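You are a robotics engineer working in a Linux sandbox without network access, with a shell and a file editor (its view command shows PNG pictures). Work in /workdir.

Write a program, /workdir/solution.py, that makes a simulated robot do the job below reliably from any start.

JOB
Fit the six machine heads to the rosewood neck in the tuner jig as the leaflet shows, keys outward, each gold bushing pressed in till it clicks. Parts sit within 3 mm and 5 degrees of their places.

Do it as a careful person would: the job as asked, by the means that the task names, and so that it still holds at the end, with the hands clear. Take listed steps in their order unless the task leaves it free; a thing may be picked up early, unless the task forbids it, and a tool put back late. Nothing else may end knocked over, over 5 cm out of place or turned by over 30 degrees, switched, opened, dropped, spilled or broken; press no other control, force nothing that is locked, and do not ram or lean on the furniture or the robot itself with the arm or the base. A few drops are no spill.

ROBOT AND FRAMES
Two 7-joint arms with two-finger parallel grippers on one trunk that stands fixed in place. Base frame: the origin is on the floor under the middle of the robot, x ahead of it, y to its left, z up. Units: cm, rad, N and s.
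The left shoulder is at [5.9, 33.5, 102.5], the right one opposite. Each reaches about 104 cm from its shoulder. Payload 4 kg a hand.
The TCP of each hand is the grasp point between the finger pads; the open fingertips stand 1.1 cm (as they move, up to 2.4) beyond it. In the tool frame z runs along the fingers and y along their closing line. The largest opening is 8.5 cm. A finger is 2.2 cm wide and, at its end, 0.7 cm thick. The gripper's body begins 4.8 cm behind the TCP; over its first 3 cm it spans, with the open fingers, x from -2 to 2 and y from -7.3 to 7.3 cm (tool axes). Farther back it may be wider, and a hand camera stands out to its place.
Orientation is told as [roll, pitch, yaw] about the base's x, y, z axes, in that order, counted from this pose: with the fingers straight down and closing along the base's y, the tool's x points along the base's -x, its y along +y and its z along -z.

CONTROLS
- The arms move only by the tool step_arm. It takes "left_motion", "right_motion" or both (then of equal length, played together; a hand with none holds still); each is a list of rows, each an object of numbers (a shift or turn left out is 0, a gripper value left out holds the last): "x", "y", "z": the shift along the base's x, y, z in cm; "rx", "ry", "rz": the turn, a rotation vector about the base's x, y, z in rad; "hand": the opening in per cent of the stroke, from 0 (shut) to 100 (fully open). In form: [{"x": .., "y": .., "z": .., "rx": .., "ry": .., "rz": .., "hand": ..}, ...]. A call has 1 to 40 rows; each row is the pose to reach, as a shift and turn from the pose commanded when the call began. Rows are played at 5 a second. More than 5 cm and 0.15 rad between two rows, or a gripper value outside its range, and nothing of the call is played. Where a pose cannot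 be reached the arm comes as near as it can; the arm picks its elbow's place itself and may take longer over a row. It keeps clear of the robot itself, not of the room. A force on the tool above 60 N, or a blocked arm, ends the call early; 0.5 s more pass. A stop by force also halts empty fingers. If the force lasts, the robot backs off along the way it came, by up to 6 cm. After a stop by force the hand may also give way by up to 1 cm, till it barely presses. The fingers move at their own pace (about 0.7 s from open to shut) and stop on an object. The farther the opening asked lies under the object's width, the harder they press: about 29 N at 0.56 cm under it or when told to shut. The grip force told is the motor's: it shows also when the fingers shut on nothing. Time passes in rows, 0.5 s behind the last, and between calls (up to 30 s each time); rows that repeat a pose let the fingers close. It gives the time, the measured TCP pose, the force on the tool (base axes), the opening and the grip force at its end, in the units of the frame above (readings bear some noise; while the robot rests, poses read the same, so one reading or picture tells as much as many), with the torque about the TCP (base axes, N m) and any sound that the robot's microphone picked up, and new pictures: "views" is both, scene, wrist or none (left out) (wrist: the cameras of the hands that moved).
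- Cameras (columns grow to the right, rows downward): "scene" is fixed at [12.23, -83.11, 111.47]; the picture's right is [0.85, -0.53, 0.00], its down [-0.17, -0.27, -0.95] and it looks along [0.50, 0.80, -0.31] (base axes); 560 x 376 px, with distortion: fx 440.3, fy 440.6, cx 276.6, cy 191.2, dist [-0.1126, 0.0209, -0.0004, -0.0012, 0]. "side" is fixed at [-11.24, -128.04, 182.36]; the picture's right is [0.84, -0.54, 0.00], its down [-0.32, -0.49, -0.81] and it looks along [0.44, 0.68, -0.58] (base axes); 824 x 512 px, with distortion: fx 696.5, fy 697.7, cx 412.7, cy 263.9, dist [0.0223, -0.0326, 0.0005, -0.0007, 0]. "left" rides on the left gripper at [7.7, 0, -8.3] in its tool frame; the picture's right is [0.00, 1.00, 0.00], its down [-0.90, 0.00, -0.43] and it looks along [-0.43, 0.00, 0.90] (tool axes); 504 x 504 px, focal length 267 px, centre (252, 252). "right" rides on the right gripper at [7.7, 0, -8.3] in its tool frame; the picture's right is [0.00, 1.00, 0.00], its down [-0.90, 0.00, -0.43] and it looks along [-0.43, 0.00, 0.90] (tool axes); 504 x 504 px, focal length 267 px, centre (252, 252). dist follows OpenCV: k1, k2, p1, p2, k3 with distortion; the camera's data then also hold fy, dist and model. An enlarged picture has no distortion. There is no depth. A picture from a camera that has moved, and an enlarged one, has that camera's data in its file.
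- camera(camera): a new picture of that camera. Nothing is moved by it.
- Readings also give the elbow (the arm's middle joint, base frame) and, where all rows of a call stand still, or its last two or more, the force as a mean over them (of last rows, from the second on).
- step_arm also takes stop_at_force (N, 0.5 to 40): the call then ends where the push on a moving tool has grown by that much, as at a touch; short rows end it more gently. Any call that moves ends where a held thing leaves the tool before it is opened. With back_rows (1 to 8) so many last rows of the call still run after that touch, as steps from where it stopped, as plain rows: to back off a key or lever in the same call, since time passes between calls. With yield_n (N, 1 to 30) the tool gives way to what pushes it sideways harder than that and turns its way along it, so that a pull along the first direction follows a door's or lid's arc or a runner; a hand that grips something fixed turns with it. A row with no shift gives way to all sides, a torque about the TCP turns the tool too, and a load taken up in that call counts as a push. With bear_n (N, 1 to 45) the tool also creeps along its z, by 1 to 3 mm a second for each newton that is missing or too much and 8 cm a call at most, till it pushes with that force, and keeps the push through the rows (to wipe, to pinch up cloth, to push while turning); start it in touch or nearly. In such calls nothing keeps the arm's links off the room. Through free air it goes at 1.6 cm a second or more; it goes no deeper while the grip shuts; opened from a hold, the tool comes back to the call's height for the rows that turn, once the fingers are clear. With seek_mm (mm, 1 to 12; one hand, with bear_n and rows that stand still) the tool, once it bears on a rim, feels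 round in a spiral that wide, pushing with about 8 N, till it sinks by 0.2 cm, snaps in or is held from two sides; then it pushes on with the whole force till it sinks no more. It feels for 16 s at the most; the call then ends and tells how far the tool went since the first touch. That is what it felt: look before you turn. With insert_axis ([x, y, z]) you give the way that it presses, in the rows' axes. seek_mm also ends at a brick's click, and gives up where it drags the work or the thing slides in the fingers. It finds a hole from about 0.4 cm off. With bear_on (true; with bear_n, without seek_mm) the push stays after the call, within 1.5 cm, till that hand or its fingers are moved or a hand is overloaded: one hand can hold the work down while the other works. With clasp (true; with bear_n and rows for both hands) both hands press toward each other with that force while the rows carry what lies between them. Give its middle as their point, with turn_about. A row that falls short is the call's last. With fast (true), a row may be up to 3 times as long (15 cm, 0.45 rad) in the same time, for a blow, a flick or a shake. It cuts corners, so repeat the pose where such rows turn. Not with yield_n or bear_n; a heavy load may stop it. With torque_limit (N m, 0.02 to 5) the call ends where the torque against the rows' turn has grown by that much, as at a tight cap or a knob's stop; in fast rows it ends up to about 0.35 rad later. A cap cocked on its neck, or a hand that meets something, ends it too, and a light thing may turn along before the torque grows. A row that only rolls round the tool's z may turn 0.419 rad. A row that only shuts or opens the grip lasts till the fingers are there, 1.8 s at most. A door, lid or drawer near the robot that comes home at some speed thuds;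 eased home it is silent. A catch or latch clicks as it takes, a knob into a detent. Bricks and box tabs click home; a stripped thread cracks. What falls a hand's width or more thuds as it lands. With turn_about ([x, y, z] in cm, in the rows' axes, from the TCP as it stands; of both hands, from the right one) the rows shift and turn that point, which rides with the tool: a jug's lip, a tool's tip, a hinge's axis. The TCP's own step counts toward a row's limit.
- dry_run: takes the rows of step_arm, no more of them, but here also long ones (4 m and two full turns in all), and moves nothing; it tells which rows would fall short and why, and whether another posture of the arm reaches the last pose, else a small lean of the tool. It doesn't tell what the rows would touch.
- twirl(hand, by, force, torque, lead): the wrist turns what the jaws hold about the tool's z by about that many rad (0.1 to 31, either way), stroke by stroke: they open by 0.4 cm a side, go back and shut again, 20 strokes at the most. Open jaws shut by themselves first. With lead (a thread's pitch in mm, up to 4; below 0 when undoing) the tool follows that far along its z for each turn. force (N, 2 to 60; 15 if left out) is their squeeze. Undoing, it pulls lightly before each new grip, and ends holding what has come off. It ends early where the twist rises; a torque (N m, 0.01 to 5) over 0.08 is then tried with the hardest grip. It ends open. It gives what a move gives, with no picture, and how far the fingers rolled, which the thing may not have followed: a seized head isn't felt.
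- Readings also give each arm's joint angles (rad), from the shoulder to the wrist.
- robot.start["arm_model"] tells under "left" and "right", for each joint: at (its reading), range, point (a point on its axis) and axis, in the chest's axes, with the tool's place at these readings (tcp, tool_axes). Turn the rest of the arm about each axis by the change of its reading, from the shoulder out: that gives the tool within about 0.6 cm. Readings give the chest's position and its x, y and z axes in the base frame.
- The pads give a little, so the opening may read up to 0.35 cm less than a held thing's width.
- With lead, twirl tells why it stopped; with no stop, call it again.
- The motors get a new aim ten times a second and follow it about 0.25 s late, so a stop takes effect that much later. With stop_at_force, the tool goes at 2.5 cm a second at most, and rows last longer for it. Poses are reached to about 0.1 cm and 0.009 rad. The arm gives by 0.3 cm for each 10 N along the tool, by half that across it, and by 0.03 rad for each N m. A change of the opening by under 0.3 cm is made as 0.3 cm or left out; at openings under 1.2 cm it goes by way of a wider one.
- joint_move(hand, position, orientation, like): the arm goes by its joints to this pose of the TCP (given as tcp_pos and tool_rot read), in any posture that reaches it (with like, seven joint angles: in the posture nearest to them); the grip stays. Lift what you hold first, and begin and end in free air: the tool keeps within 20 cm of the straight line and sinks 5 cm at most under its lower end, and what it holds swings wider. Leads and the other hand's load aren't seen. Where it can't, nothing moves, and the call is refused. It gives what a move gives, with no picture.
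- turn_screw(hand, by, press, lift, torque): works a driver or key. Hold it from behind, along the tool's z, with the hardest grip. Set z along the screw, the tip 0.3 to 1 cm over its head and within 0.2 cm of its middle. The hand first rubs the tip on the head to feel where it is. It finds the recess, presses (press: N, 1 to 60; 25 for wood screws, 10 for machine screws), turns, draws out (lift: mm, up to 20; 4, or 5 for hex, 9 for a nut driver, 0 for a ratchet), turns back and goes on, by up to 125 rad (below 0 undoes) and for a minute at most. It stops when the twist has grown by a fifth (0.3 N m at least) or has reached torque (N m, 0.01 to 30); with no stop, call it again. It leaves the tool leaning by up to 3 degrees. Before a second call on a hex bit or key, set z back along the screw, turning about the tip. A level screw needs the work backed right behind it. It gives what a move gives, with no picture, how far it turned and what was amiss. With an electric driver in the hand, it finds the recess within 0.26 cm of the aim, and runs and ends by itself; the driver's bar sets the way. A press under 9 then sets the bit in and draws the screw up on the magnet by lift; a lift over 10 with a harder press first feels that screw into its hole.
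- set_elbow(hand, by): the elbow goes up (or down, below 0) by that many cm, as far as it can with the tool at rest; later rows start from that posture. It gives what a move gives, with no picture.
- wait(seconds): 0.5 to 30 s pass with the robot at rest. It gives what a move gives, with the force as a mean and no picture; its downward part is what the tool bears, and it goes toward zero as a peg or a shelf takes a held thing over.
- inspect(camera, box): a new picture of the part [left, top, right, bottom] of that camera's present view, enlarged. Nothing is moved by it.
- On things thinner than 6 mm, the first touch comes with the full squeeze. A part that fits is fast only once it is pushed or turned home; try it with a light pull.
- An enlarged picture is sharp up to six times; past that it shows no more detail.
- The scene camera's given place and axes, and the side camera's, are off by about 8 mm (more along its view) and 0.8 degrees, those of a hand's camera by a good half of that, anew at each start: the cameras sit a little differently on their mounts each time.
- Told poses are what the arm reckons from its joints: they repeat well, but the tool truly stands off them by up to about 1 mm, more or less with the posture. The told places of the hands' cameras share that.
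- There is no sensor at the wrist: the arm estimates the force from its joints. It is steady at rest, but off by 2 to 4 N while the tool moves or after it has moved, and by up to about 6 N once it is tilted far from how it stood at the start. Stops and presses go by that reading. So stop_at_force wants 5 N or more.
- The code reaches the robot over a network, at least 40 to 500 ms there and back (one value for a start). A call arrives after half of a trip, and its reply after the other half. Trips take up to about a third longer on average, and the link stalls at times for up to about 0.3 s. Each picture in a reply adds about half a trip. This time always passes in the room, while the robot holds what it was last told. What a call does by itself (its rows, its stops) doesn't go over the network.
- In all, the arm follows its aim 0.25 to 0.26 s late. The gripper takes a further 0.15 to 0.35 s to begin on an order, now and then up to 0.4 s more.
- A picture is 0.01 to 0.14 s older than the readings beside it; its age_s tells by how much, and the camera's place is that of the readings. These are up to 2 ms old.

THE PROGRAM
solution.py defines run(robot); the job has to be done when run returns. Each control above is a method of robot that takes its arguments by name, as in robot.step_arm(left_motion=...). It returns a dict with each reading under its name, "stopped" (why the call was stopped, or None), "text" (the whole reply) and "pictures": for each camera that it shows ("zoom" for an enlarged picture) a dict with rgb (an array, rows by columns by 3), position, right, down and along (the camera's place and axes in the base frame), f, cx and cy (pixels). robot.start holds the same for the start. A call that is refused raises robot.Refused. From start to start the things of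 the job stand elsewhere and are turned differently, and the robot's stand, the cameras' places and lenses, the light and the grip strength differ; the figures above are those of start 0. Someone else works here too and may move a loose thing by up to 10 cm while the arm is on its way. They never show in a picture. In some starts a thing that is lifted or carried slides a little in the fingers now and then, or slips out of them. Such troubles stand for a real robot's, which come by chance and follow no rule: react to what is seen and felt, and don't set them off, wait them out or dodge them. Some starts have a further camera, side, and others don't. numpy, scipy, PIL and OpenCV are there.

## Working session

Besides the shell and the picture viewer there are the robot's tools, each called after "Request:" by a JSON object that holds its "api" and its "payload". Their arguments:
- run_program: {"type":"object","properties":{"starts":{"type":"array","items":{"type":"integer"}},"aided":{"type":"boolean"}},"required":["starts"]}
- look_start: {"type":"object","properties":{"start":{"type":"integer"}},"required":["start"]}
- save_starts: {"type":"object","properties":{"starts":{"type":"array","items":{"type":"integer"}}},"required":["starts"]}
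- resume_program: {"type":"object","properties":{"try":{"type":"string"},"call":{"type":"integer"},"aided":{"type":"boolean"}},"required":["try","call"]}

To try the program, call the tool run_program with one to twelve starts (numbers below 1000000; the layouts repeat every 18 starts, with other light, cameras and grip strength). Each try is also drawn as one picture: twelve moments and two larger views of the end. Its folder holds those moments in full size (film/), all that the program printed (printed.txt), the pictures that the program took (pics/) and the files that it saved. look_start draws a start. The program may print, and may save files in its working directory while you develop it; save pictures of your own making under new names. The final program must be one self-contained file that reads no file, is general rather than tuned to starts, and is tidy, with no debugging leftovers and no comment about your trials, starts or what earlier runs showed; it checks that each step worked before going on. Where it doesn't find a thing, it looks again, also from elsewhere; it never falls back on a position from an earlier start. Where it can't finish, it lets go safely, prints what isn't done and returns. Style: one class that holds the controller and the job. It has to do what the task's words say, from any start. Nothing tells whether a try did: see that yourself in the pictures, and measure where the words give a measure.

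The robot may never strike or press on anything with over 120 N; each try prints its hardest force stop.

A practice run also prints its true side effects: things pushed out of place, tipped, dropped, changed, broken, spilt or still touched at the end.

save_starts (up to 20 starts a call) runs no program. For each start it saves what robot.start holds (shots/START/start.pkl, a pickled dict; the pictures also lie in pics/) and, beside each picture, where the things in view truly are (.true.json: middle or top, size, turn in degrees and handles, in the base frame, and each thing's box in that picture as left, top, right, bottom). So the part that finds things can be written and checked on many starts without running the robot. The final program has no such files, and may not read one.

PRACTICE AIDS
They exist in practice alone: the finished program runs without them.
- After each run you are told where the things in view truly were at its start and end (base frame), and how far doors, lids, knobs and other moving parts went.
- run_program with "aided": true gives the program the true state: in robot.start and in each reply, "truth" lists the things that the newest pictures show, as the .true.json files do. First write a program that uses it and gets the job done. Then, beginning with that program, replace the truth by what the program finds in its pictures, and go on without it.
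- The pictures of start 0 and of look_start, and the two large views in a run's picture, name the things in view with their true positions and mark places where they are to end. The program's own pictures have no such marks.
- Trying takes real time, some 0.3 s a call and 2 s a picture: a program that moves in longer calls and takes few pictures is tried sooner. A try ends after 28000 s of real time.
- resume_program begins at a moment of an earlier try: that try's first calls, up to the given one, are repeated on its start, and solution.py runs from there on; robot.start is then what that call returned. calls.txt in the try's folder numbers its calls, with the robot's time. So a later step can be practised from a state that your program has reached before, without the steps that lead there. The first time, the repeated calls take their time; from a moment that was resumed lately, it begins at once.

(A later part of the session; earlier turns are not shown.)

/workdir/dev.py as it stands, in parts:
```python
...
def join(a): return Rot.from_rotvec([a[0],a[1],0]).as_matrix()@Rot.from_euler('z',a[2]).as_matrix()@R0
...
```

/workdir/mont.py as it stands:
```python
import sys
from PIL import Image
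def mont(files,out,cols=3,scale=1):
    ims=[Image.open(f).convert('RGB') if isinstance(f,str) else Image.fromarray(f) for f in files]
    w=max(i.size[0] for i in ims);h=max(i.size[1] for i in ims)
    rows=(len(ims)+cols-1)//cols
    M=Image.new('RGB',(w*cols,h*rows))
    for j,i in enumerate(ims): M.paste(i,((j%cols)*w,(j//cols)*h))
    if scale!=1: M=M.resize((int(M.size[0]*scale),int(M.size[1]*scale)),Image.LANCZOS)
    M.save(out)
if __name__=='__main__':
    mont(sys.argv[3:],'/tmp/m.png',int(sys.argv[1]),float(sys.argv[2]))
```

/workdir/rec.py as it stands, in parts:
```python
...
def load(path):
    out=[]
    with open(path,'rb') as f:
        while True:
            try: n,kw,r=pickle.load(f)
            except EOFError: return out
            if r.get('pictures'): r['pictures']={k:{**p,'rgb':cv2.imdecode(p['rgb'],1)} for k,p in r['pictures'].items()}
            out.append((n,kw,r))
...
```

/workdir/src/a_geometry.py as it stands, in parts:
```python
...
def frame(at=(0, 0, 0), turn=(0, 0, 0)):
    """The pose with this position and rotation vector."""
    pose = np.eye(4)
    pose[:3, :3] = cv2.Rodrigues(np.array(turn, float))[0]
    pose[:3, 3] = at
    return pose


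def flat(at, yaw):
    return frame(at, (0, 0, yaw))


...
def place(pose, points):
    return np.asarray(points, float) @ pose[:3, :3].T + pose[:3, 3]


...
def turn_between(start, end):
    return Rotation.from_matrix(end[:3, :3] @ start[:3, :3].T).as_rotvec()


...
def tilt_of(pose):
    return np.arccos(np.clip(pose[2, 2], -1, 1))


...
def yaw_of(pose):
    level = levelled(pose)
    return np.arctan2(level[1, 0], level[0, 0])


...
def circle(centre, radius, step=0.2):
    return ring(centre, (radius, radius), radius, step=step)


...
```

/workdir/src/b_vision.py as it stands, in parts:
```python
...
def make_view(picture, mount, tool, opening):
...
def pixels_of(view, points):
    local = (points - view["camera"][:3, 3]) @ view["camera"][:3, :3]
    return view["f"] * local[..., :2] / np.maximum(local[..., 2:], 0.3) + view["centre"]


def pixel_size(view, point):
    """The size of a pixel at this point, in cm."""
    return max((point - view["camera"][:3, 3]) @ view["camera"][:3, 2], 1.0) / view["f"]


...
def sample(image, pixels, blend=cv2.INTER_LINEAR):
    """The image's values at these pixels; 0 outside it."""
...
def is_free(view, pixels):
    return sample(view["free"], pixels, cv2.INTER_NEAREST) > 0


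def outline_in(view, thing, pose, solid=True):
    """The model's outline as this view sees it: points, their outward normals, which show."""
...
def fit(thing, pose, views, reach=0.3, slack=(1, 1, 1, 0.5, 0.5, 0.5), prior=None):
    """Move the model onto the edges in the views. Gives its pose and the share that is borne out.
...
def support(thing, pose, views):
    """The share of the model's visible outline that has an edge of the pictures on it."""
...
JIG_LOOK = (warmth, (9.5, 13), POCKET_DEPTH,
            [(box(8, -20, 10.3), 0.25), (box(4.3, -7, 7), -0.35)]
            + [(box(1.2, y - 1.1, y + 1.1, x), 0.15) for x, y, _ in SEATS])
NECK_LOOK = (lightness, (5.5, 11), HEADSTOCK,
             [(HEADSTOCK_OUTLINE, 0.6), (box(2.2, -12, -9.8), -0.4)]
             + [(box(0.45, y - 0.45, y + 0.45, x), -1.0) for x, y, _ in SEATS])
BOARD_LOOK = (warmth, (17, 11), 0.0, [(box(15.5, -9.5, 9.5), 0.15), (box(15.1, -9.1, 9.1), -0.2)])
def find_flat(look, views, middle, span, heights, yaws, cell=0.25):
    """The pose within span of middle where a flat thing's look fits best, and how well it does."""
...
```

```bash
cd /workdir; python3 -c "
from rec import load
import numpy as np,pickle
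L=load('runs/011_start16/rec.pkl')
for n,kw,r in L[:14]:
    if n in('start','step_arm'): print(n,r['left_tcp_pos'],r['left_tool_rot'],r['left_joint angles'],r['left_elbow'],r['right_joint angles'])
print()
for s in range(18):
    r=pickle.load(open(f'shots/{s}/start.pkl','rb'))
    print(s,r['left_tcp_pos'],r['left_tool_rot'],r['left_joint angles'],r['right_tcp_pos'],r['right_joint angles'],r['chest position'])
print(r['arm_model'])
"
```

```text
start [48.74, 39.46, 101.12] [0.0, 0.0, 0.0] [0.34, 0.368, 0.696, 1.595, -0.244, 1.267, -2.745] [20.9, 28.49, 141.62] [0.394, 0.419, -0.278, 1.388, 0.115, 1.351, 2.468]
step_arm [48.74, 39.46, 101.13] [0.0, 0.0, 0.0] [0.34, 0.368, 0.696, 1.595, -0.244, 1.267, -2.745] [20.9, 28.49, 141.62] [-0.284, 0.024, 0.115, 1.822, -0.002, 1.297, 3.016]
step_arm [55.75, 33.55, 101.07] [-0.16, 0.175, 0.826] [0.522, 1.049, 1.787, 1.374, -1.23, 2.047, -3.056] [38.58, 15.81, 122.89] [-0.283, 0.024, 0.113, 1.822, 0.0, 1.295, 3.014]
step_arm [55.78, 33.42, 101.02] [-0.162, 0.174, 0.832] [0.525, 1.049, 1.787, 1.379, -1.232, 2.044, -3.063] [38.49, 15.7, 122.89] [-0.283, 0.024, 0.113, 1.822, 0.0, 1.295, 3.014]
step_arm [55.69, 33.22, 100.99] [-0.162, 0.174, 0.832] [0.532, 1.049, 1.787, 1.382, -1.23, 2.042, -3.065] [38.38, 15.5, 122.88] [-0.283, 0.024, 0.113, 1.822, 0.0, 1.295, 3.014]
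step_arm [57.27, 31.33, 99.54] [-0.162, 0.149, 0.785] [0.56, 1.108, 1.82, 1.37, -1.3, 2.047, -3.061] [38.9, 14.0, 120.7] [-0.281, 0.024, 0.113, 1.822, 0.0, 1.295, 3.014]
step_arm [57.28, 31.17, 99.36] [-0.164, 0.148, 0.784] [0.564, 1.11, 1.819, 1.377, -1.302, 2.044, -3.061] [38.8, 13.82, 120.6] [-0.283, 0.024, 0.113, 1.822, 0.0, 1.295, 3.014]
step_arm [57.29, 31.19, 99.27] [-0.164, 0.148, 0.784] [0.565, 1.112, 1.819, 1.379, -1.304, 2.042, -3.06] [38.8, 13.82, 120.6] [-0.283, 0.024, 0.113, 1.822, 0.0, 1.295, 3.014]

0 [49.65, 22.12, 103.44] [0.0, 0.0, 0.0] [-0.154, 0.415, -0.597, 1.449, 0.234, 1.349, 2.688] [42.28, -18.18, 108.45] [-0.218, 0.278, -0.803, 1.499, 0.201, 1.45, 2.55] [0.0, 0.01, 102.45]
1 [45.65, 29.43, 104.1] [0.0, 0.0, 0.0] [-0.73, 0.49, -1.25, 1.587, 0.469, 1.407, 2.578] [53.03, -11.91, 98.81] [0.101, 0.6, -0.565, 1.311, 0.318, 1.318, 2.475] [-0.01, -0.01, 102.48]
2 [54.81, 30.46, 99.19] [0.0, 0.0, 0.002] [-0.403, 0.59, -0.78, 1.4, 0.415, 1.319, 2.747] [52.79, -12.94, 101.01] [0.061, 0.579, -0.609, 1.286, 0.326, 1.374, 2.485] [0.01, 0.0, 102.47]
3 [42.37, 17.86, 108.27] [0.0, 0.0, 0.0] [-0.122, 0.26, -0.675, 1.499, 0.162, 1.438, 2.585] [44.43, -12.07, 106.55] [0.049, 0.379, -0.665, 1.41, 0.234, 1.431, 2.429] [-0.03, -0.02, 102.49]
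4 [50.79, 31.73, 99.31] [0.002, -0.002, -0.004] [-0.684, 0.703, -1.278, 1.538, 0.681, 1.408, 2.503] [43.31, -15.46, 107.26] [-0.108, 0.332, -0.766, 1.47, 0.23, 1.433, 2.478] [0.0, -0.02, 102.48]
5 [48.39, 24.57, 106.53] [0.0, 0.0, -0.004] [-0.07, 0.321, -0.37, 1.435, 0.115, 1.408, 2.841] [50.98, -18.88, 98.07] [-0.197, 0.571, -0.82, 1.487, 0.428, 1.267, 2.468] [-0.01, 0.01, 102.49]
6 [48.5, 24.53, 99.05] [0.0, -0.002, -0.002] [-0.194, 0.403, -0.553, 1.604, 0.223, 1.197, 2.738] [44.54, -11.31, 105.59] [0.084, 0.393, -0.641, 1.417, 0.232, 1.408, 2.417] [-0.0, -0.0, 102.48]
7 [55.04, 33.41, 98.4] [0.0, 0.0, 0.0] [-0.644, 0.827, -1.304, 1.405, 0.792, 1.491, 2.519] [37.5, -3.06, 101.27] [0.675, 0.337, -0.113, 1.562, 0.04, 1.246, 2.346] [0.0, 0.0, 102.49]
8 [48.08, 25.43, 103.4] [-0.002, 0.0, 0.002] [-0.506, 0.496, -1.066, 1.515, 0.436, 1.388, 2.552] [53.52, -9.19, 99.32] [0.162, 0.635, -0.567, 1.232, 0.333, 1.363, 2.433] [-0.01, 0.01, 102.48]
9 [49.04, 23.49, 106.07] [0.0, -0.002, 0.0] [-0.12, 0.358, -0.489, 1.417, 0.168, 1.407, 2.772] [43.94, -13.19, 104.34] [0.0, 0.375, -0.689, 1.494, 0.239, 1.358, 2.435] [0.01, -0.0, 102.49]
10 [49.1, 39.13, 101.58] [0.002, -0.002, 0.0] [0.503, 0.426, 0.955, 1.583, -0.354, 1.316, -2.642] [45.67, -5.43, 98.25] [0.368, 0.494, -0.375, 1.452, 0.187, 1.227, 2.375] [-0.0, -0.01, 102.49]
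11 [49.72, 39.85, 99.1] [0.0, 0.0, 0.0] [0.525, 0.508, 1.056, 1.613, -0.457, 1.292, -2.536] [45.54, -5.93, 99.67] [0.368, 0.475, -0.361, 1.433, 0.171, 1.267, 2.398] [-0.01, 0.01, 102.48]
12 [48.75, 32.04, 98.92] [0.0, 0.002, -0.005] [-0.667, 0.555, -1.08, 1.614, 0.506, 1.283, 2.646] [52.97, -12.09, 101.98] [0.051, 0.6, -0.675, 1.243, 0.365, 1.419, 2.449] [-0.0, 0.01, 102.46]
13 [49.07, 23.4, 102.1] [0.0, 0.0, 0.0] [-0.503, 0.644, -1.269, 1.499, 0.616, 1.449, 2.36] [50.3, -20.5, 98.42] [-0.264, 0.559, -0.869, 1.517, 0.436, 1.271, 2.482] [-0.0, -0.02, 102.46]
14 [49.07, 23.32, 104.83] [0.0, 0.0, 0.0] [-0.323, 0.442, -0.838, 1.436, 0.328, 1.407, 2.621] [50.79, -19.34, 100.95] [-0.232, 0.553, -0.874, 1.436, 0.426, 1.349, 2.478] [-0.0, 0.0, 102.48]
15 [45.69, 29.42, 106.48] [-0.002, 0.0, 0.0] [-0.73, 0.466, -1.251, 1.527, 0.443, 1.468, 2.606] [51.9, -15.99, 98.95] [-0.084, 0.583, -0.745, 1.403, 0.396, 1.307, 2.459] [-0.02, -0.0, 102.48]
16 [48.74, 39.46, 101.12] [0.0, 0.0, 0.0] [0.34, 0.368, 0.696, 1.595, -0.244, 1.267, -2.745] [45.41, -7.31, 103.29] [0.394, 0.419, -0.278, 1.388, 0.115, 1.351, 2.468] [-0.0, -0.01, 102.48]
17 [50.15, 20.99, 105.14] [0.0, -0.002, 0.0] [-0.068, 0.407, -0.508, 1.382, 0.197, 1.401, 2.704] [48.8, -23.9, 104.55] [-0.476, 0.545, -1.14, 1.452, 0.494, 1.456, 2.478] [-0.0, 0.01, 102.46]
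{'left': {'at': [-0.06877, 0.40736, -0.50807, 1.38195, 0.19722, 1.40132, 2.70404], 'range': [[-3.05433, 3.05433], [-2.19911, 2.19911], [-3.05433, 3.05433], [0.03491, 2.53073], [-3.05433, 3.05433], [-2.04204, 2.04204], [-3.05433, 3.05433]], 'point': [[6.0, 33.0, -12.84], [5.96, 33.54, 0.0], [14.24, 34.74, 19.32], [22.31, 34.74, 38.75], [40.67, 25.46, 35.38], [50.13, 21.02, 33.61], [50.14, 21.01, 16.86]], 'axis': [[0.0, 0.0, -1.0], [-0.0686, 0.9976, 0.0], [0.3953, 0.0272, 0.9181], [0.3857, 0.9023, -0.1928], [0.893, -0.4176, -0.1677], [0.4236, 0.9058, 0.0003], [0.0011, -0.0001, -1.0]], 'slides': [False, False, False, False, False, False, False], 'tcp': [50.15, 21.0, 2.66], 'tool_axes': [[-1.0, -0.0001, -0.0011], [-0.0001, 1.0, -0.0002], [0.0011, -0.0001, -1.0]]}, 'right': {'at': [-0.47613, 0.54402, -1.139, 1.45246, 0.49375, 1.4556, 2.47837], 'range': [[-3.05433, 3.05433], [-2.19911, 2.19911], [-3.05433, 3.05433], [0.03491, 2.53073], [-3.05433, 3.05433], [-2.04204, 2.04204], [-3.05433, 3.05433]], 'point': [[6.0, -33.0, -12.84], [5.75, -33.48, 0.0], [15.14, -39.03, 18.0], [24.5, -43.56, 36.3], [40.51, -30.37, 34.23], [48.8, -23.89, 33.02], [48.81, -23.87, 16.27]], 'axis': [[0.0, 0.0, 1.0], [0.4583, 0.8888, 0.0], [-0.46, 0.2372, -0.8557], [-0.499, 0.7281, 0.47], [-0.7837, -0.6106, 0.114], [-0.6147, 0.7887, -0.0009], [-0.0013, 0.0002, 1.0]], 'slides': [False, False, False, False, False, False, False], 'tcp': [48.83, -23.88, 2.07], 'tool_axes': [[-1.0, 0.0013, -0.0013], [0.0013, 1.0, -0.0002], [0.0013, -0.0002, -1.0]]}}
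```

```bash
cd /workdir; cat > data.py <<'E'
import pickle,cv2,numpy as np
exec(open('/workdir/src/a_geometry.py').read()+open('/workdir/src/b_vision.py').read())
from mont import mont
STARTS=[1,3,6,7,8,9,15]
def loadv(s):
    tr,out=pickle.load(open(f'/workdir/runs/011_start{s}/views.pkl','rb'))
    return tr,[(n,{**p,'rgb':cv2.imdecode(p['rgb'],1)},tool,op) for n,p,tool,op in out]
def draw(view,items,scale=1,col=(255,0,0)):
    im=np.clip(view['rgb'],0,255).astype(np.uint8).copy()
    if scale!=1: im=cv2.resize(im,None,fx=scale,fy=scale,interpolation=cv2.INTER_CUBIC)
    for thing,pose in items:
        pts,n,sh=outline_in(view,thing,pose)
        for u,v in pixels_of(view,pts[sh])*scale:
            if 0<=u<im.shape[1] and 0<=v<im.shape[0]: cv2.circle(im,(int(u),int(v)),1 if scale>1 else 0,col,-1)
    return im
E
python3 -c "
from data import *
tr,o=loadv(1)
tr2,o2=loadv(6)
print([ (n if isinstance(n,str) else n[1],p['rgb'].shape) for n,p,_,_ in o])
mont([p['rgb'] for n,p,_,_ in o if n=='survey'][:4]+[p['rgb'] for n,p,_,_ in o2 if n=='wide'][:2],'/tmp/m.png',3)
"
```

```text
[('wide', (504, 504, 3)), ('wide', (504, 504, 3)), ('wide', (504, 504, 3)), ('plate', (504, 504, 3)), ('plate', (504, 504, 3)), ('plate', (504, 504, 3)), ('plate', (504, 504, 3)), ('plate', (504, 504, 3)), ('survey', (504, 504, 3)), ('survey', (504, 504, 3)), ('survey', (504, 504, 3)), ('survey', (504, 504, 3)), ('survey', (504, 504, 3)), ('survey', (504, 504, 3)), ('machine head', (504, 504, 3)), ('machine head', (504, 504, 3)), ('machine head', (504, 504, 3)), ('machine head', (504, 504, 3)), ('machine head', (504, 504, 3)), ('machine head', (504, 504, 3)), ('machine head', (504, 504, 3)), ('machine head', (504, 504, 3)), ('machine head', (504, 504, 3)), ('gold bushing', (504, 504, 3)), ('gold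 bushing', (504, 504, 3)), ('gold bushing', (504, 504, 3))]
```

View /tmp/m.png

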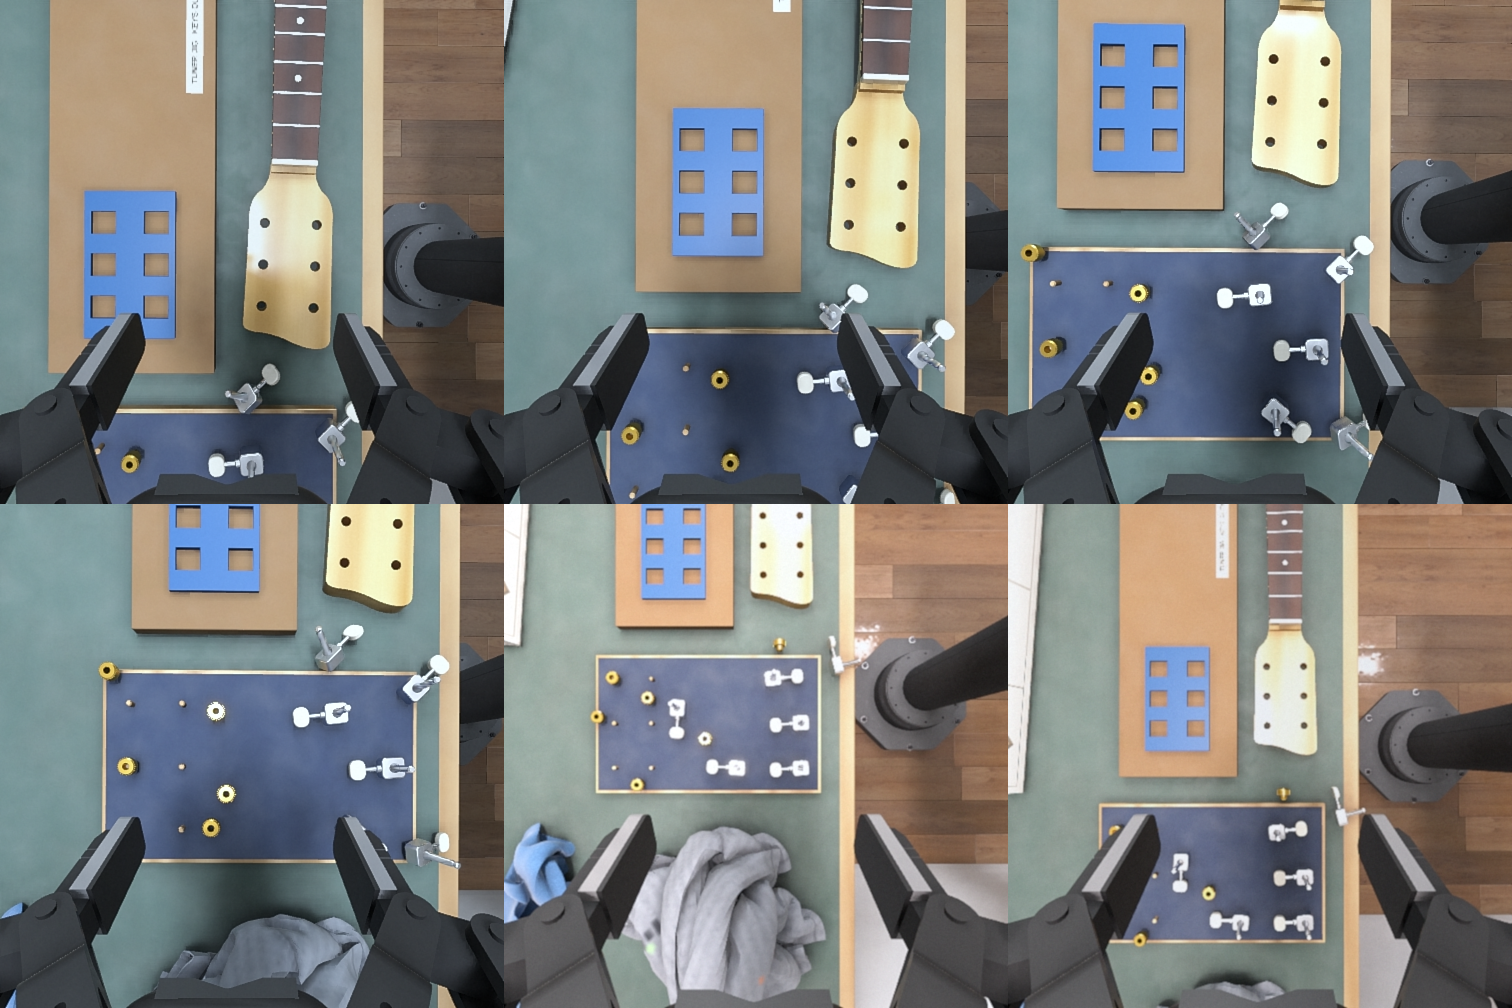

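```bash
cd /workdir; cat >> src/b_vision.py <<'E'
def calibrated(views, jig):
    """The camera's true place on its mount and the jig's pose, from views all round the plate."""
    spots = JIG["edges"][::9, :3]
    seen = [pixels_of(view, place(fit(JIG, jig, [view], 0.8, (1, 1, 1, 0.03, 0.03, 0.05))[0], spots))
            for view in views]

    def misses(values):
        mount, points = frame(values[:3], values[3:6]), place(flat(values[6:9], values[9]), spots)
        errors = [(pixels_of({**view, "camera": view["told"] @ mount}, points) - pixels).ravel()
                  * pixel_size(view, jig[:3, 3]) for view, pixels in zip(views, seen)]
        return np.r_[np.concatenate(errors), 0.3 * values[:3], 15 * values[3:6]]

    start = np.r_[np.zeros(6), jig[:3, 3], yaw_of(jig)]
    values = least_squares(misses, start, loss="soft_l1", f_scale=0.1).x
    return frame(values[:3], values[3:6]), flat(values[6:9], values[9]), np.std(misses(values))

E
cat > t1.py <<'E'
from data import *
import time
res={}
for s in STARTS:
    tr,o=loadv(s); I=np.eye(4)
    T={t['name']:t for t in tr}
    t0=time.time()
    wide=[make_view(p,I,tool,op) for n,p,tool,op in o if n=='wide']
    jig,sc=find_flat(JIG_LOOK,wide,(68,0),28,np.arange(71.4,80,1.0),np.arange(-10,11,5)*DEG)
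    t1=time.time()
    pv=[make_view(p,I,tool,op) for n,p,tool,op in o if n=='plate']
    mount,jig2,err=calibrated(pv,jig)
    t2=time.time()
    pv=[make_view(p,mount,tool,op) for n,p,tool,op in o if n=='plate']
    mount,jig3,err=calibrated(pv,jig2)
    print(s,'jig',jig[:3,3].round(2),round(sc,2),'->',jig2[:3,3].round(2),jig3[:3,3].round(2),round(yaw_of(jig3)/DEG,2),'true',T['tuner jig']['centre'][1]+18.4,'err',round(err,3),mount[:3,3].round(2),turn_between(I,mount).round(4))
    sv=[make_view(p,mount,tool,op) for n,p,tool,op in o if n in('survey','wide')]
    table=jig3[2,3]-JIG_BASE
    neck,sc=find_flat(NECK_LOOK,sv,(58,jig3[1,3]),14,[table],np.arange(-12,13,3)*DEG)
    neck2,su=fit(NECK,neck,sv,0.5,(1,1,.3,.01,.01,.1))
    n=T['rosewood neck']; tn=place(flat(n['centre'],(n['yaw']+90)*DEG),(0,19.1,0))
    board,sb=find_flat(BOARD_LOOK,sv,(68,jig3[1,3]+24),14,[table+BOARD_HEIGHT],np.arange(-12,13,3)*DEG)
    board2,sub=fit(BOARD,board,sv,0.5,(1,1,.1,.003,.003,.1))
    print('   neck',neck[:3,3].round(2),round(sc,2),neck2[:3,3].round(2),round(su,2),round(yaw_of(neck2)/DEG,1),'true',tn.round(2),n['yaw']+90,'| board',board[:3,3].round(2),round(sb,2),board2[:3,3].round(2),round(sub,2),T['tuner board']['centre'],'t',round(t1-t0,1),round(t2-t1,1))
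    res[s]=(mount,jig3,neck2,board2)
pickle.dump(res,open('/tmp/cal.pkl','wb'))
E
python3 t1.py
```

```text
1 jig [73.5 -2.5 75.4] 0.96 -> [73.09 -3.06 75.32] [73.09 -3.06 75.32] -0.24 true -3.1000000000000014 err 0.015 [ 0.44 -0.52 -0.13] [-0.0003  0.0075  0.0003]
   neck [57.75 -3.04 73.92] 0.81 [57.86 -2.99 74.09] 0.94 -2.2 true [57.87 -3.21 75.3 ] -2.0 | board [68.5  20.69 74.82] 0.7 [68.56 20.65 74.91] 0.9 [68.5, 20.5, 74.9] t 0.3 0.1
3 jig [73.   -8.75 75.4 ] 0.95 -> [72.73 -8.48 77.67] [72.84 -8.19 75.28] -0.51 true -8.100000000000001 err 0.025 [0.2  0.61 0.6 ] [ 0.0014 -0.0023  0.0115]
   neck [56.   -6.94 73.88] 0.81 [55.99 -6.93 74.1 ] 0.87 -1.0 true [56.33 -7.   75.3 ] -1.0 | board [68.25 15.31 74.78] 0.7 [68.25 15.43 74.87] 0.88 [68.5, 15.5, 74.9] t 0.2 0.1
6 jig [73.25 -2.75 75.4 ] 0.96 -> [73.03 -3.09 75.35] [73.03 -3.09 75.35] 0.32 true -3.1000000000000014 err 0.018 [ 0.07 -0.24  0.46] [ 0.0031 -0.0025 -0.0055]
   neck [58.5  -3.59 73.95] 0.81 [58.57 -3.55 74.03] 0.86 0.6 true [58.6 -3.7 75.3] 0.0 | board [68.5  20.66 74.85] 0.74 [68.6  20.66 74.89] 0.94 [68.5, 20.5, 74.9] t 0.2 0.1
7 jig [73.   7.  74.4] 0.96 -> [72.84  6.71 75.34] [72.84  6.71 75.35] 0.19 true 6.899999999999999 err 0.023 [-0.26 -0.32 -0.86] [ 0.      0.0112 -0.0007]
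   neck [55.75  3.71 73.95] 0.77 [55.88  3.71 74.11] 0.91 -0.5 true [56.13  3.7  75.3 ] -1.0 | board [68.   30.96 74.85] 0.73 [67.97 31.08 74.89] 0.89 [68.2, 31.1, 74.9] t 0.2 0.1
8 jig [73.75  1.75 74.4 ] 0.97 -> [73.16  1.71 75.27] [73.16  1.71 75.27] 0.11 true 1.8999999999999986 err 0.015 [ 0.39 -0.22 -0.52] [-0.0034 -0.0012 -0.0008]
   neck [56.75  1.77 73.87] 0.81 [56.78  1.77 73.99] 0.95 -3.1 true [56.5   1.87 75.3 ] -3.0 | board [68.75 25.46 74.77] 0.7 [68.71 25.4  74.86] 0.93 [68.5, 25.5, 74.9] t 0.2 0.1
9 jig [72.5 -3.  74.4] 0.96 -> [72.95 -3.14 75.39] [72.95 -3.14 75.39] 0.31 true -3.1000000000000014 err 0.016 [-0.34 -0.2  -0.24] [-0.0029 -0.0088  0.0025]
   neck [54.69 -2.73 73.99] 0.72 [54.74 -2.66 74.03] 0.83 4.0 true [54.67 -2.75 75.3 ] 4.0 | board [67.68 22.1  74.89] 0.71 [67.84 22.1  74.92] 0.96 [67.8, 21.9, 74.9] t 0.2 0.1
15 jig [73.25 -3.25 74.4 ] 0.96 -> [73.16 -3.28 75.33] [73.16 -3.28 75.33] 0.01 true -3.1000000000000014 err 0.014 [ 0.19 -0.17 -0.4 ] [-0.0043 -0.0076  0.0038]
   neck [58.5  -6.53 73.93] 0.78 [58.41 -6.35 74.02] 0.9 -0.7 true [58.33 -6.3  75.3 ] -1.0 | board [68.75 20.47 74.83] 0.68 [68.73 20.45 74.91] 0.93 [68.5, 20.5, 74.9] t 0.2 0.1
```

```bash
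cd /workdir; python3 - <<'E'
import re
s=open('src/b_vision.py').read()
old=s[s.index("    spots = JIG[\"edges\"][::9, :3]"):s.index("    def misses(values):")]
new='''    spots, seen = JIG["edges"][::9, :3], []
    for view in views:
        rough, _ = find_flat(JIG_LOOK, [view], jig[:3, 3], 3, jig[2, 3] + np.arange(-1.5, 1.6, 0.5),
                             [yaw_of(jig)], 0.2)
        fitted, _ = fit(JIG, rough, [view], 0.5, (1, 1, 1, 0.03, 0.03, 0.05))
        seen.append(pixels_of(view, place(fitted, spots)))

'''
s=s.replace(old,new)
s+='''
def blurred(view, image, width, point):
    return cv2.GaussianBlur(image, (0, 0), width / pixel_size(view, point))


def ivory_spots(view, point):
    white = np.log(view["rgb"].min(2) + 20)
    return blurred(view, white, 0.25, point) - blurred(view, white, 1.0, point)


def gold_spots(view, point):
    red, green, blue = np.moveaxis(view["rgb"], 2, 0)
    gold = (np.minimum(red, 1.25 * green) - blue) / (red + green + 40) + 0.15 * red / 255
    return 2 * (blurred(view, gold, 0.45, point) - blurred(view, gold, 1.2, point))


def busyness(view, point):
    """Where the picture has edges close by."""
    colours = blurred(view, np.sqrt(view["rgb"] + 8), 0.06, point)
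    slope = np.sqrt(sum(np.gradient(colours, axis=axis) ** 2 for axis in (0, 1)).sum(2))
    return blurred(view, np.minimum(slope / pixel_size(view, point) / 8, 1), 0.25, point)


def seen_in(views, images, points):
    """What the views agree on at these points: their mean less their scatter."""
    total, squares, count = 0, 0, 1e-6
    for view, image in zip(views, images):
        pixels = pixels_of(view, points)
        free = is_free(view, pixels)
        values = sample(image, pixels) * free
        total, squares, count = total + values, squares + values ** 2, count + free
    scatter = np.sqrt(np.maximum(squares / count - (total / count) ** 2, 0))
    return (total / count - 0.7 * scatter) * (count > 1.5)


def attitudes(tilts, step, spins):
    """Rotation matrices, spread evenly over these tilts, with so many spins about the axis."""
    turns = [Rotation.from_euler("ZYZ", (heading, tilt, spin - heading))
             for tilt in tilts
             for heading in np.arange(0, 2 * np.pi - 1e-3,
                                      2 * np.pi / max(round(2 * np.pi * np.sin(tilt) / step), 1))
             for spin in np.arange(spins) * 2 * np.pi / spins]
    return np.array([turn.as_matrix() for turn in turns])


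# How the small parts are searched for: the measure that shows their landmark, where that is on
# the model, further points that must look busy, the attitudes to try, and how many are fitted.
HEAD_SEARCH = (ivory_spots, KEY,
               [(2.0, 0, 0.9), (0.8, 0.8, 1.2), (0.8, -0.8, 1.2), (-0.8, 0.8, 1.2),
                (-0.8, -0.8, 1.2), (0, 0, 1.6), (0, 0, 2.4), (0, 0, 3.2), (0, 0, 3.8)],
               attitudes(np.arange(0, 151, 15) * DEG, 15 * DEG, 30), 8)
BUSHING_SEARCH = (gold_spots, np.array([0, 0, 0.9]), [(0, 0, 0.1), (0, 0, 1.3)],
                  attitudes(np.array([0, 35, 80, 105, 180]) * DEG, 45 * DEG, 1), 30)


def find_parts(thing, views, middle, span, floor, count):
    """The likeliest heads or bushings within span of middle, each with its support."""
    spots_of, landmark, skeleton, turns, tries = HEAD_SEARCH if thing is HEAD else BUSHING_SEARCH
    middle = np.array([middle[0], middle[1], floor + 1.5])
    steps = [np.arange(-reach, reach, 0.25) for reach in np.broadcast_to(span, 2)]
    grid = middle + np.stack(np.meshgrid(*steps, np.arange(-1.0, 2.6, 0.35)), -1).reshape(-1, 3)
    scores = seen_in(views, [spots_of(view, middle) for view in views], grid)
    grid, scores = grid[scores > 0.1], scores[scores > 0.1]
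    busy = [busyness(view, middle) for view in views]
    found = []
    while len(grid) and len(found) < count:
        anchor = grid[np.argmax(scores)]
        apart = np.linalg.norm((grid - anchor)[:, :2], axis=1) > 1.2
        grid, scores = grid[apart], scores[apart]
        points = anchor + np.einsum("nij,mj->nmi", turns, skeleton - landmark)
        ranks = seen_in(views, busy, points).mean(1) - (points[..., 2].min(1) < floor - 0.4)
        fits = []
        while len(fits) < tries and ranks.max() > 0:
            best = np.argmax(ranks)
            ranks[np.linalg.norm(points - points[best], axis=2).max(1) < 0.1 * len(skeleton)] = 0
            pose = np.eye(4)
            pose[:3, :3], pose[:3, 3] = turns[best], anchor - turns[best] @ landmark
            fits.append(fit(thing, pose, views, 0.5))
        found.append(max(fits, key=lambda result: result[1], default=(np.eye(4), 0.0)))
    return sorted(found, key=lambda result: -result[1])
'''
open('src/b_vision.py','w').write(s)
E
python3 t1.py | grep jig
cat > t2.py <<'E'
from data import *
import time,sys
res=pickle.load(open('/tmp/cal.pkl','rb'))
out={}
for s in [int(a) for a in sys.argv[1:]] or STARTS:
    tr,o=loadv(s); mount,jig,neck,board=res[s]
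    sv=[make_view(p,mount,tool,op) for n,p,tool,op in o if n in('survey',)]
    floor=jig[2,3]-JIG_BASE
    for thing,name,mid in((HEAD,'machine head',(1.5,0,2.05)),(BUSHING,'gold bushing',(0,0,.7))):
        t0=time.time()
        F=find_parts(thing,sv,(67,board[1,3]-3),(20,17),floor,16)
        T=[t for t in tr if t['name']==name]; used=set(); line=[]
        for pose,su in F:
            c=place(pose,mid); d=[np.linalg.norm(c-t['centre']) for t in T]; i=int(np.argmin(d))
            if d[i]<1.0 and i not in used: used.add(i); line.append(f"{su:.2f}(d{d[i]:.1f} t{tilt_of(pose)/DEG:.0f}/{T[i]['tilt']})")
            else: line.append(f"x{su:.2f}"+("'" if d[i]<3.5 else ''))
        print(s,name[0],len(used),round(time.time()-t0,1),' '.join(line[:11]))
        out[s,name]=F
pickle.dump(out,open('/tmp/found.pkl','wb'))
E
python3 t2.py
```

```text
1 jig [73.5 -2.5 75.4] 0.96 -> [73.09 -3.06 75.32] [73.09 -3.06 75.32] -0.24 true -3.1000000000000014 err 0.015 [ 0.44 -0.52 -0.13] [-0.0003  0.0075  0.0003]
3 jig [73.   -8.75 75.4 ] 0.95 -> [72.84 -8.19 75.28] [72.84 -8.19 75.28] -0.47 true -8.100000000000001 err 0.024 [0.19 0.62 0.6 ] [ 0.0018 -0.0019  0.0109]
6 jig [73.25 -2.75 75.4 ] 0.96 -> [73.03 -3.09 75.35] [73.03 -3.09 75.35] 0.32 true -3.1000000000000014 err 0.018 [ 0.07 -0.24  0.46] [ 0.0031 -0.0025 -0.0055]
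7 jig [73.   7.  74.4] 0.96 -> [72.84  6.71 75.34] [72.84  6.71 75.34] 0.19 true 6.899999999999999 err 0.023 [-0.26 -0.32 -0.86] [ 0.      0.0112 -0.0007]
8 jig [73.75  1.75 74.4 ] 0.97 -> [73.16  1.71 75.27] [73.16  1.71 75.26] 0.11 true 1.8999999999999986 err 0.015 [ 0.39 -0.22 -0.53] [-0.0034 -0.0013 -0.0008]
9 jig [72.5 -3.  74.4] 0.96 -> [72.95 -3.14 75.39] [72.95 -3.14 75.39] 0.31 true -3.1000000000000014 err 0.016 [-0.34 -0.2  -0.24] [-0.0029 -0.0088  0.0025]
15 jig [73.25 -3.25 74.4 ] 0.96 -> [73.16 -3.28 75.33] [73.16 -3.28 75.33] 0.01 true -3.1000000000000014 err 0.014 [ 0.19 -0.17 -0.4 ] [-0.0043 -0.0076  0.0038]
1 m 6 5.8 0.89(d0.3 t0/0) 0.89(d0.3 t0/0) 0.86(d0.2 t1/0) 0.86(d0.3 t1/0) 0.80(d0.3 t46/46) 0.74(d0.2 t24/24) x0.57' x0.55' x0.52' x0.50' x0.50
1 g 6 10.8 0.83(d0.3 t14/0) 0.83(d0.2 t9/0) 0.80(d0.1 t10/0) 0.79(d0.2 t4/0) 0.79(d0.2 t17/0) x0.79' x0.78' x0.77' 0.69(d0.4 t111/0) x0.67' x0.63
3 m 6 6.1 0.88(d0.2 t1/0) 0.81(d0.3 t2/0) 0.80(d0.3 t1/0) 0.79(d0.3 t1/0) 0.79(d0.3 t1/0) 0.78(d0.3 t1/0) x0.52' x0.51' x0.49' x0.48' x0.46'
3 g 6 12.7 0.81(d0.1 t15/0) 0.78(d0.3 t14/0) x0.77' 0.76(d0.3 t176/180) x0.76' 0.75(d0.2 t6/0) 0.74(d0.4 t12/0) 0.69(d0.8 t62/0) x0.59 x0.59 x0.58
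6 m 6 6.3 0.88(d0.1 t1/0) 0.85(d0.1 t1/0) 0.85(d0.2 t1/0) 0.84(d0.2 t0/0) 0.83(d0.3 t1/0) x0.53' x0.52' x0.50' 0.49(d0.8 t47/90) x0.49' x0.48'
6 g 6 11.5 0.84(d0.2 t5/0) 0.82(d0.4 t17/0) 0.77(d0.3 t6/0) 0.74(d0.3 t10/0) x0.73' 0.71(d0.1 t89/90) 0.70(d0.4 t157/0) x0.69' x0.65' x0.62 x0.60
7 m 6 6.1 0.90(d0.2 t1/0) 0.88(d0.2 t1/0) 0.88(d0.2 t1/0) 0.87(d0.2 t1/0) 0.87(d0.2 t0/0) 0.72(d0.2 t80/78) x0.62' x0.58' x0.53' x0.53' x0.51'
7 g 6 11.8 0.84(d0.3 t32/0) x0.82' 0.82(d0.2 t6/0) 0.80(d0.3 t16/0) 0.79(d0.2 t4/0) x0.74' 0.71(d0.5 t58/0) 0.71(d0.4 t51/0) x0.70' x0.65' x0.63
8 m 6 6.1 0.91(d0.2 t2/0) 0.89(d0.2 t0/0) 0.89(d0.2 t1/0) 0.87(d0.2 t1/0) 0.86(d0.3 t1/0) 0.85(d0.3 t1/0) x0.56' x0.55' x0.55' x0.53' x0.53'
8 g 6 11.9 0.88(d0.3 t9/0) 0.87(d0.3 t4/0) 0.85(d0.2 t5/0) 0.81(d0.4 t18/0) 0.80(d0.2 t1/0) x0.76' 0.75(d0.6 t117/0) x0.71' x0.69' x0.65 x0.64
9 m 6 6.0 0.88(d0.1 t2/0) 0.87(d0.3 t1/0) 0.87(d0.1 t1/0) 0.87(d0.1 t0/0) 0.86(d0.3 t1/0) 0.83(d0.2 t1/0) x0.61' x0.58' x0.58' x0.55' x0.55'
9 g 6 12.0 0.88(d0.3 t8/0) 0.83(d0.4 t20/0) 0.78(d0.8 t60/0) x0.77' 0.76(d0.3 t18/0) 0.76(d0.3 t22/180) x0.73' 0.69(d0.5 t98/0) x0.65 x0.63 x0.62
15 m 6 6.1 0.90(d0.2 t2/0) 0.89(d0.3 t1/0) x0.89' 0.88(d0.2 t2/0) 0.88(d0.2 t1/0) 0.86(d0.2 t8/6) 0.86(d0.3 t0/0) x0.85' x0.56' x0.56' x0.56'
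15 g 6 11.4 0.91(d0.3 t9/0) 0.83(d0.2 t2/0) 0.82(d0.5 t26/0) 0.80(d0.4 t9/0) 0.80(d0.3 t6/0) x0.79' x0.76' 0.76(d0.6 t115/0) x0.75' x0.67 x0.64
```

```bash
cd /workdir; cat > t3.py <<'E'
from data import *
import sys
res=pickle.load(open('/tmp/cal.pkl','rb'))
ims=[]
for s in STARTS:
    tr,o=loadv(s); mount,jig,neck,board=res[s]
    C=[(n,make_view(p,mount,tool,op)) for n,p,tool,op in o if n[0]=='close']
    for k in range(0,12,3):
        n=C[k][0]
        if n[1][0]!=sys.argv[1]: continue
        t=[t for t in tr if tuple(t['centre'])==n[2]][0]
        if sys.argv[1]=='m' and t['tilt']<10 and s!=8: continue
        for _,v in C[k:k+3]:
            u=pixels_of(v,np.array(n[2])); h=int((1.6 if sys.argv[1]=='g' else 3.6)/pixel_size(v,np.array(n[2])))
            im=cv2.getRectSubPix(v['rgb'].astype(np.uint8),(2*h,2*h),tuple(map(float,u)))
            im=cv2.resize(im,(170,170) if sys.argv[1]=='g' else (260,260),interpolation=cv2.INTER_CUBIC)
            cv2.putText(im,f"{s} {t['tilt']}",(2,12),0,0.45,(255,0,0),1); ims.append(im)
mont(ims,'/tmp/m.png',9 if sys.argv[1]=='g' else 6)
E
python3 t3.py g; cp /tmp/m.png /tmp/m2.png; python3 t3.py m
```

```text
(no output)
```

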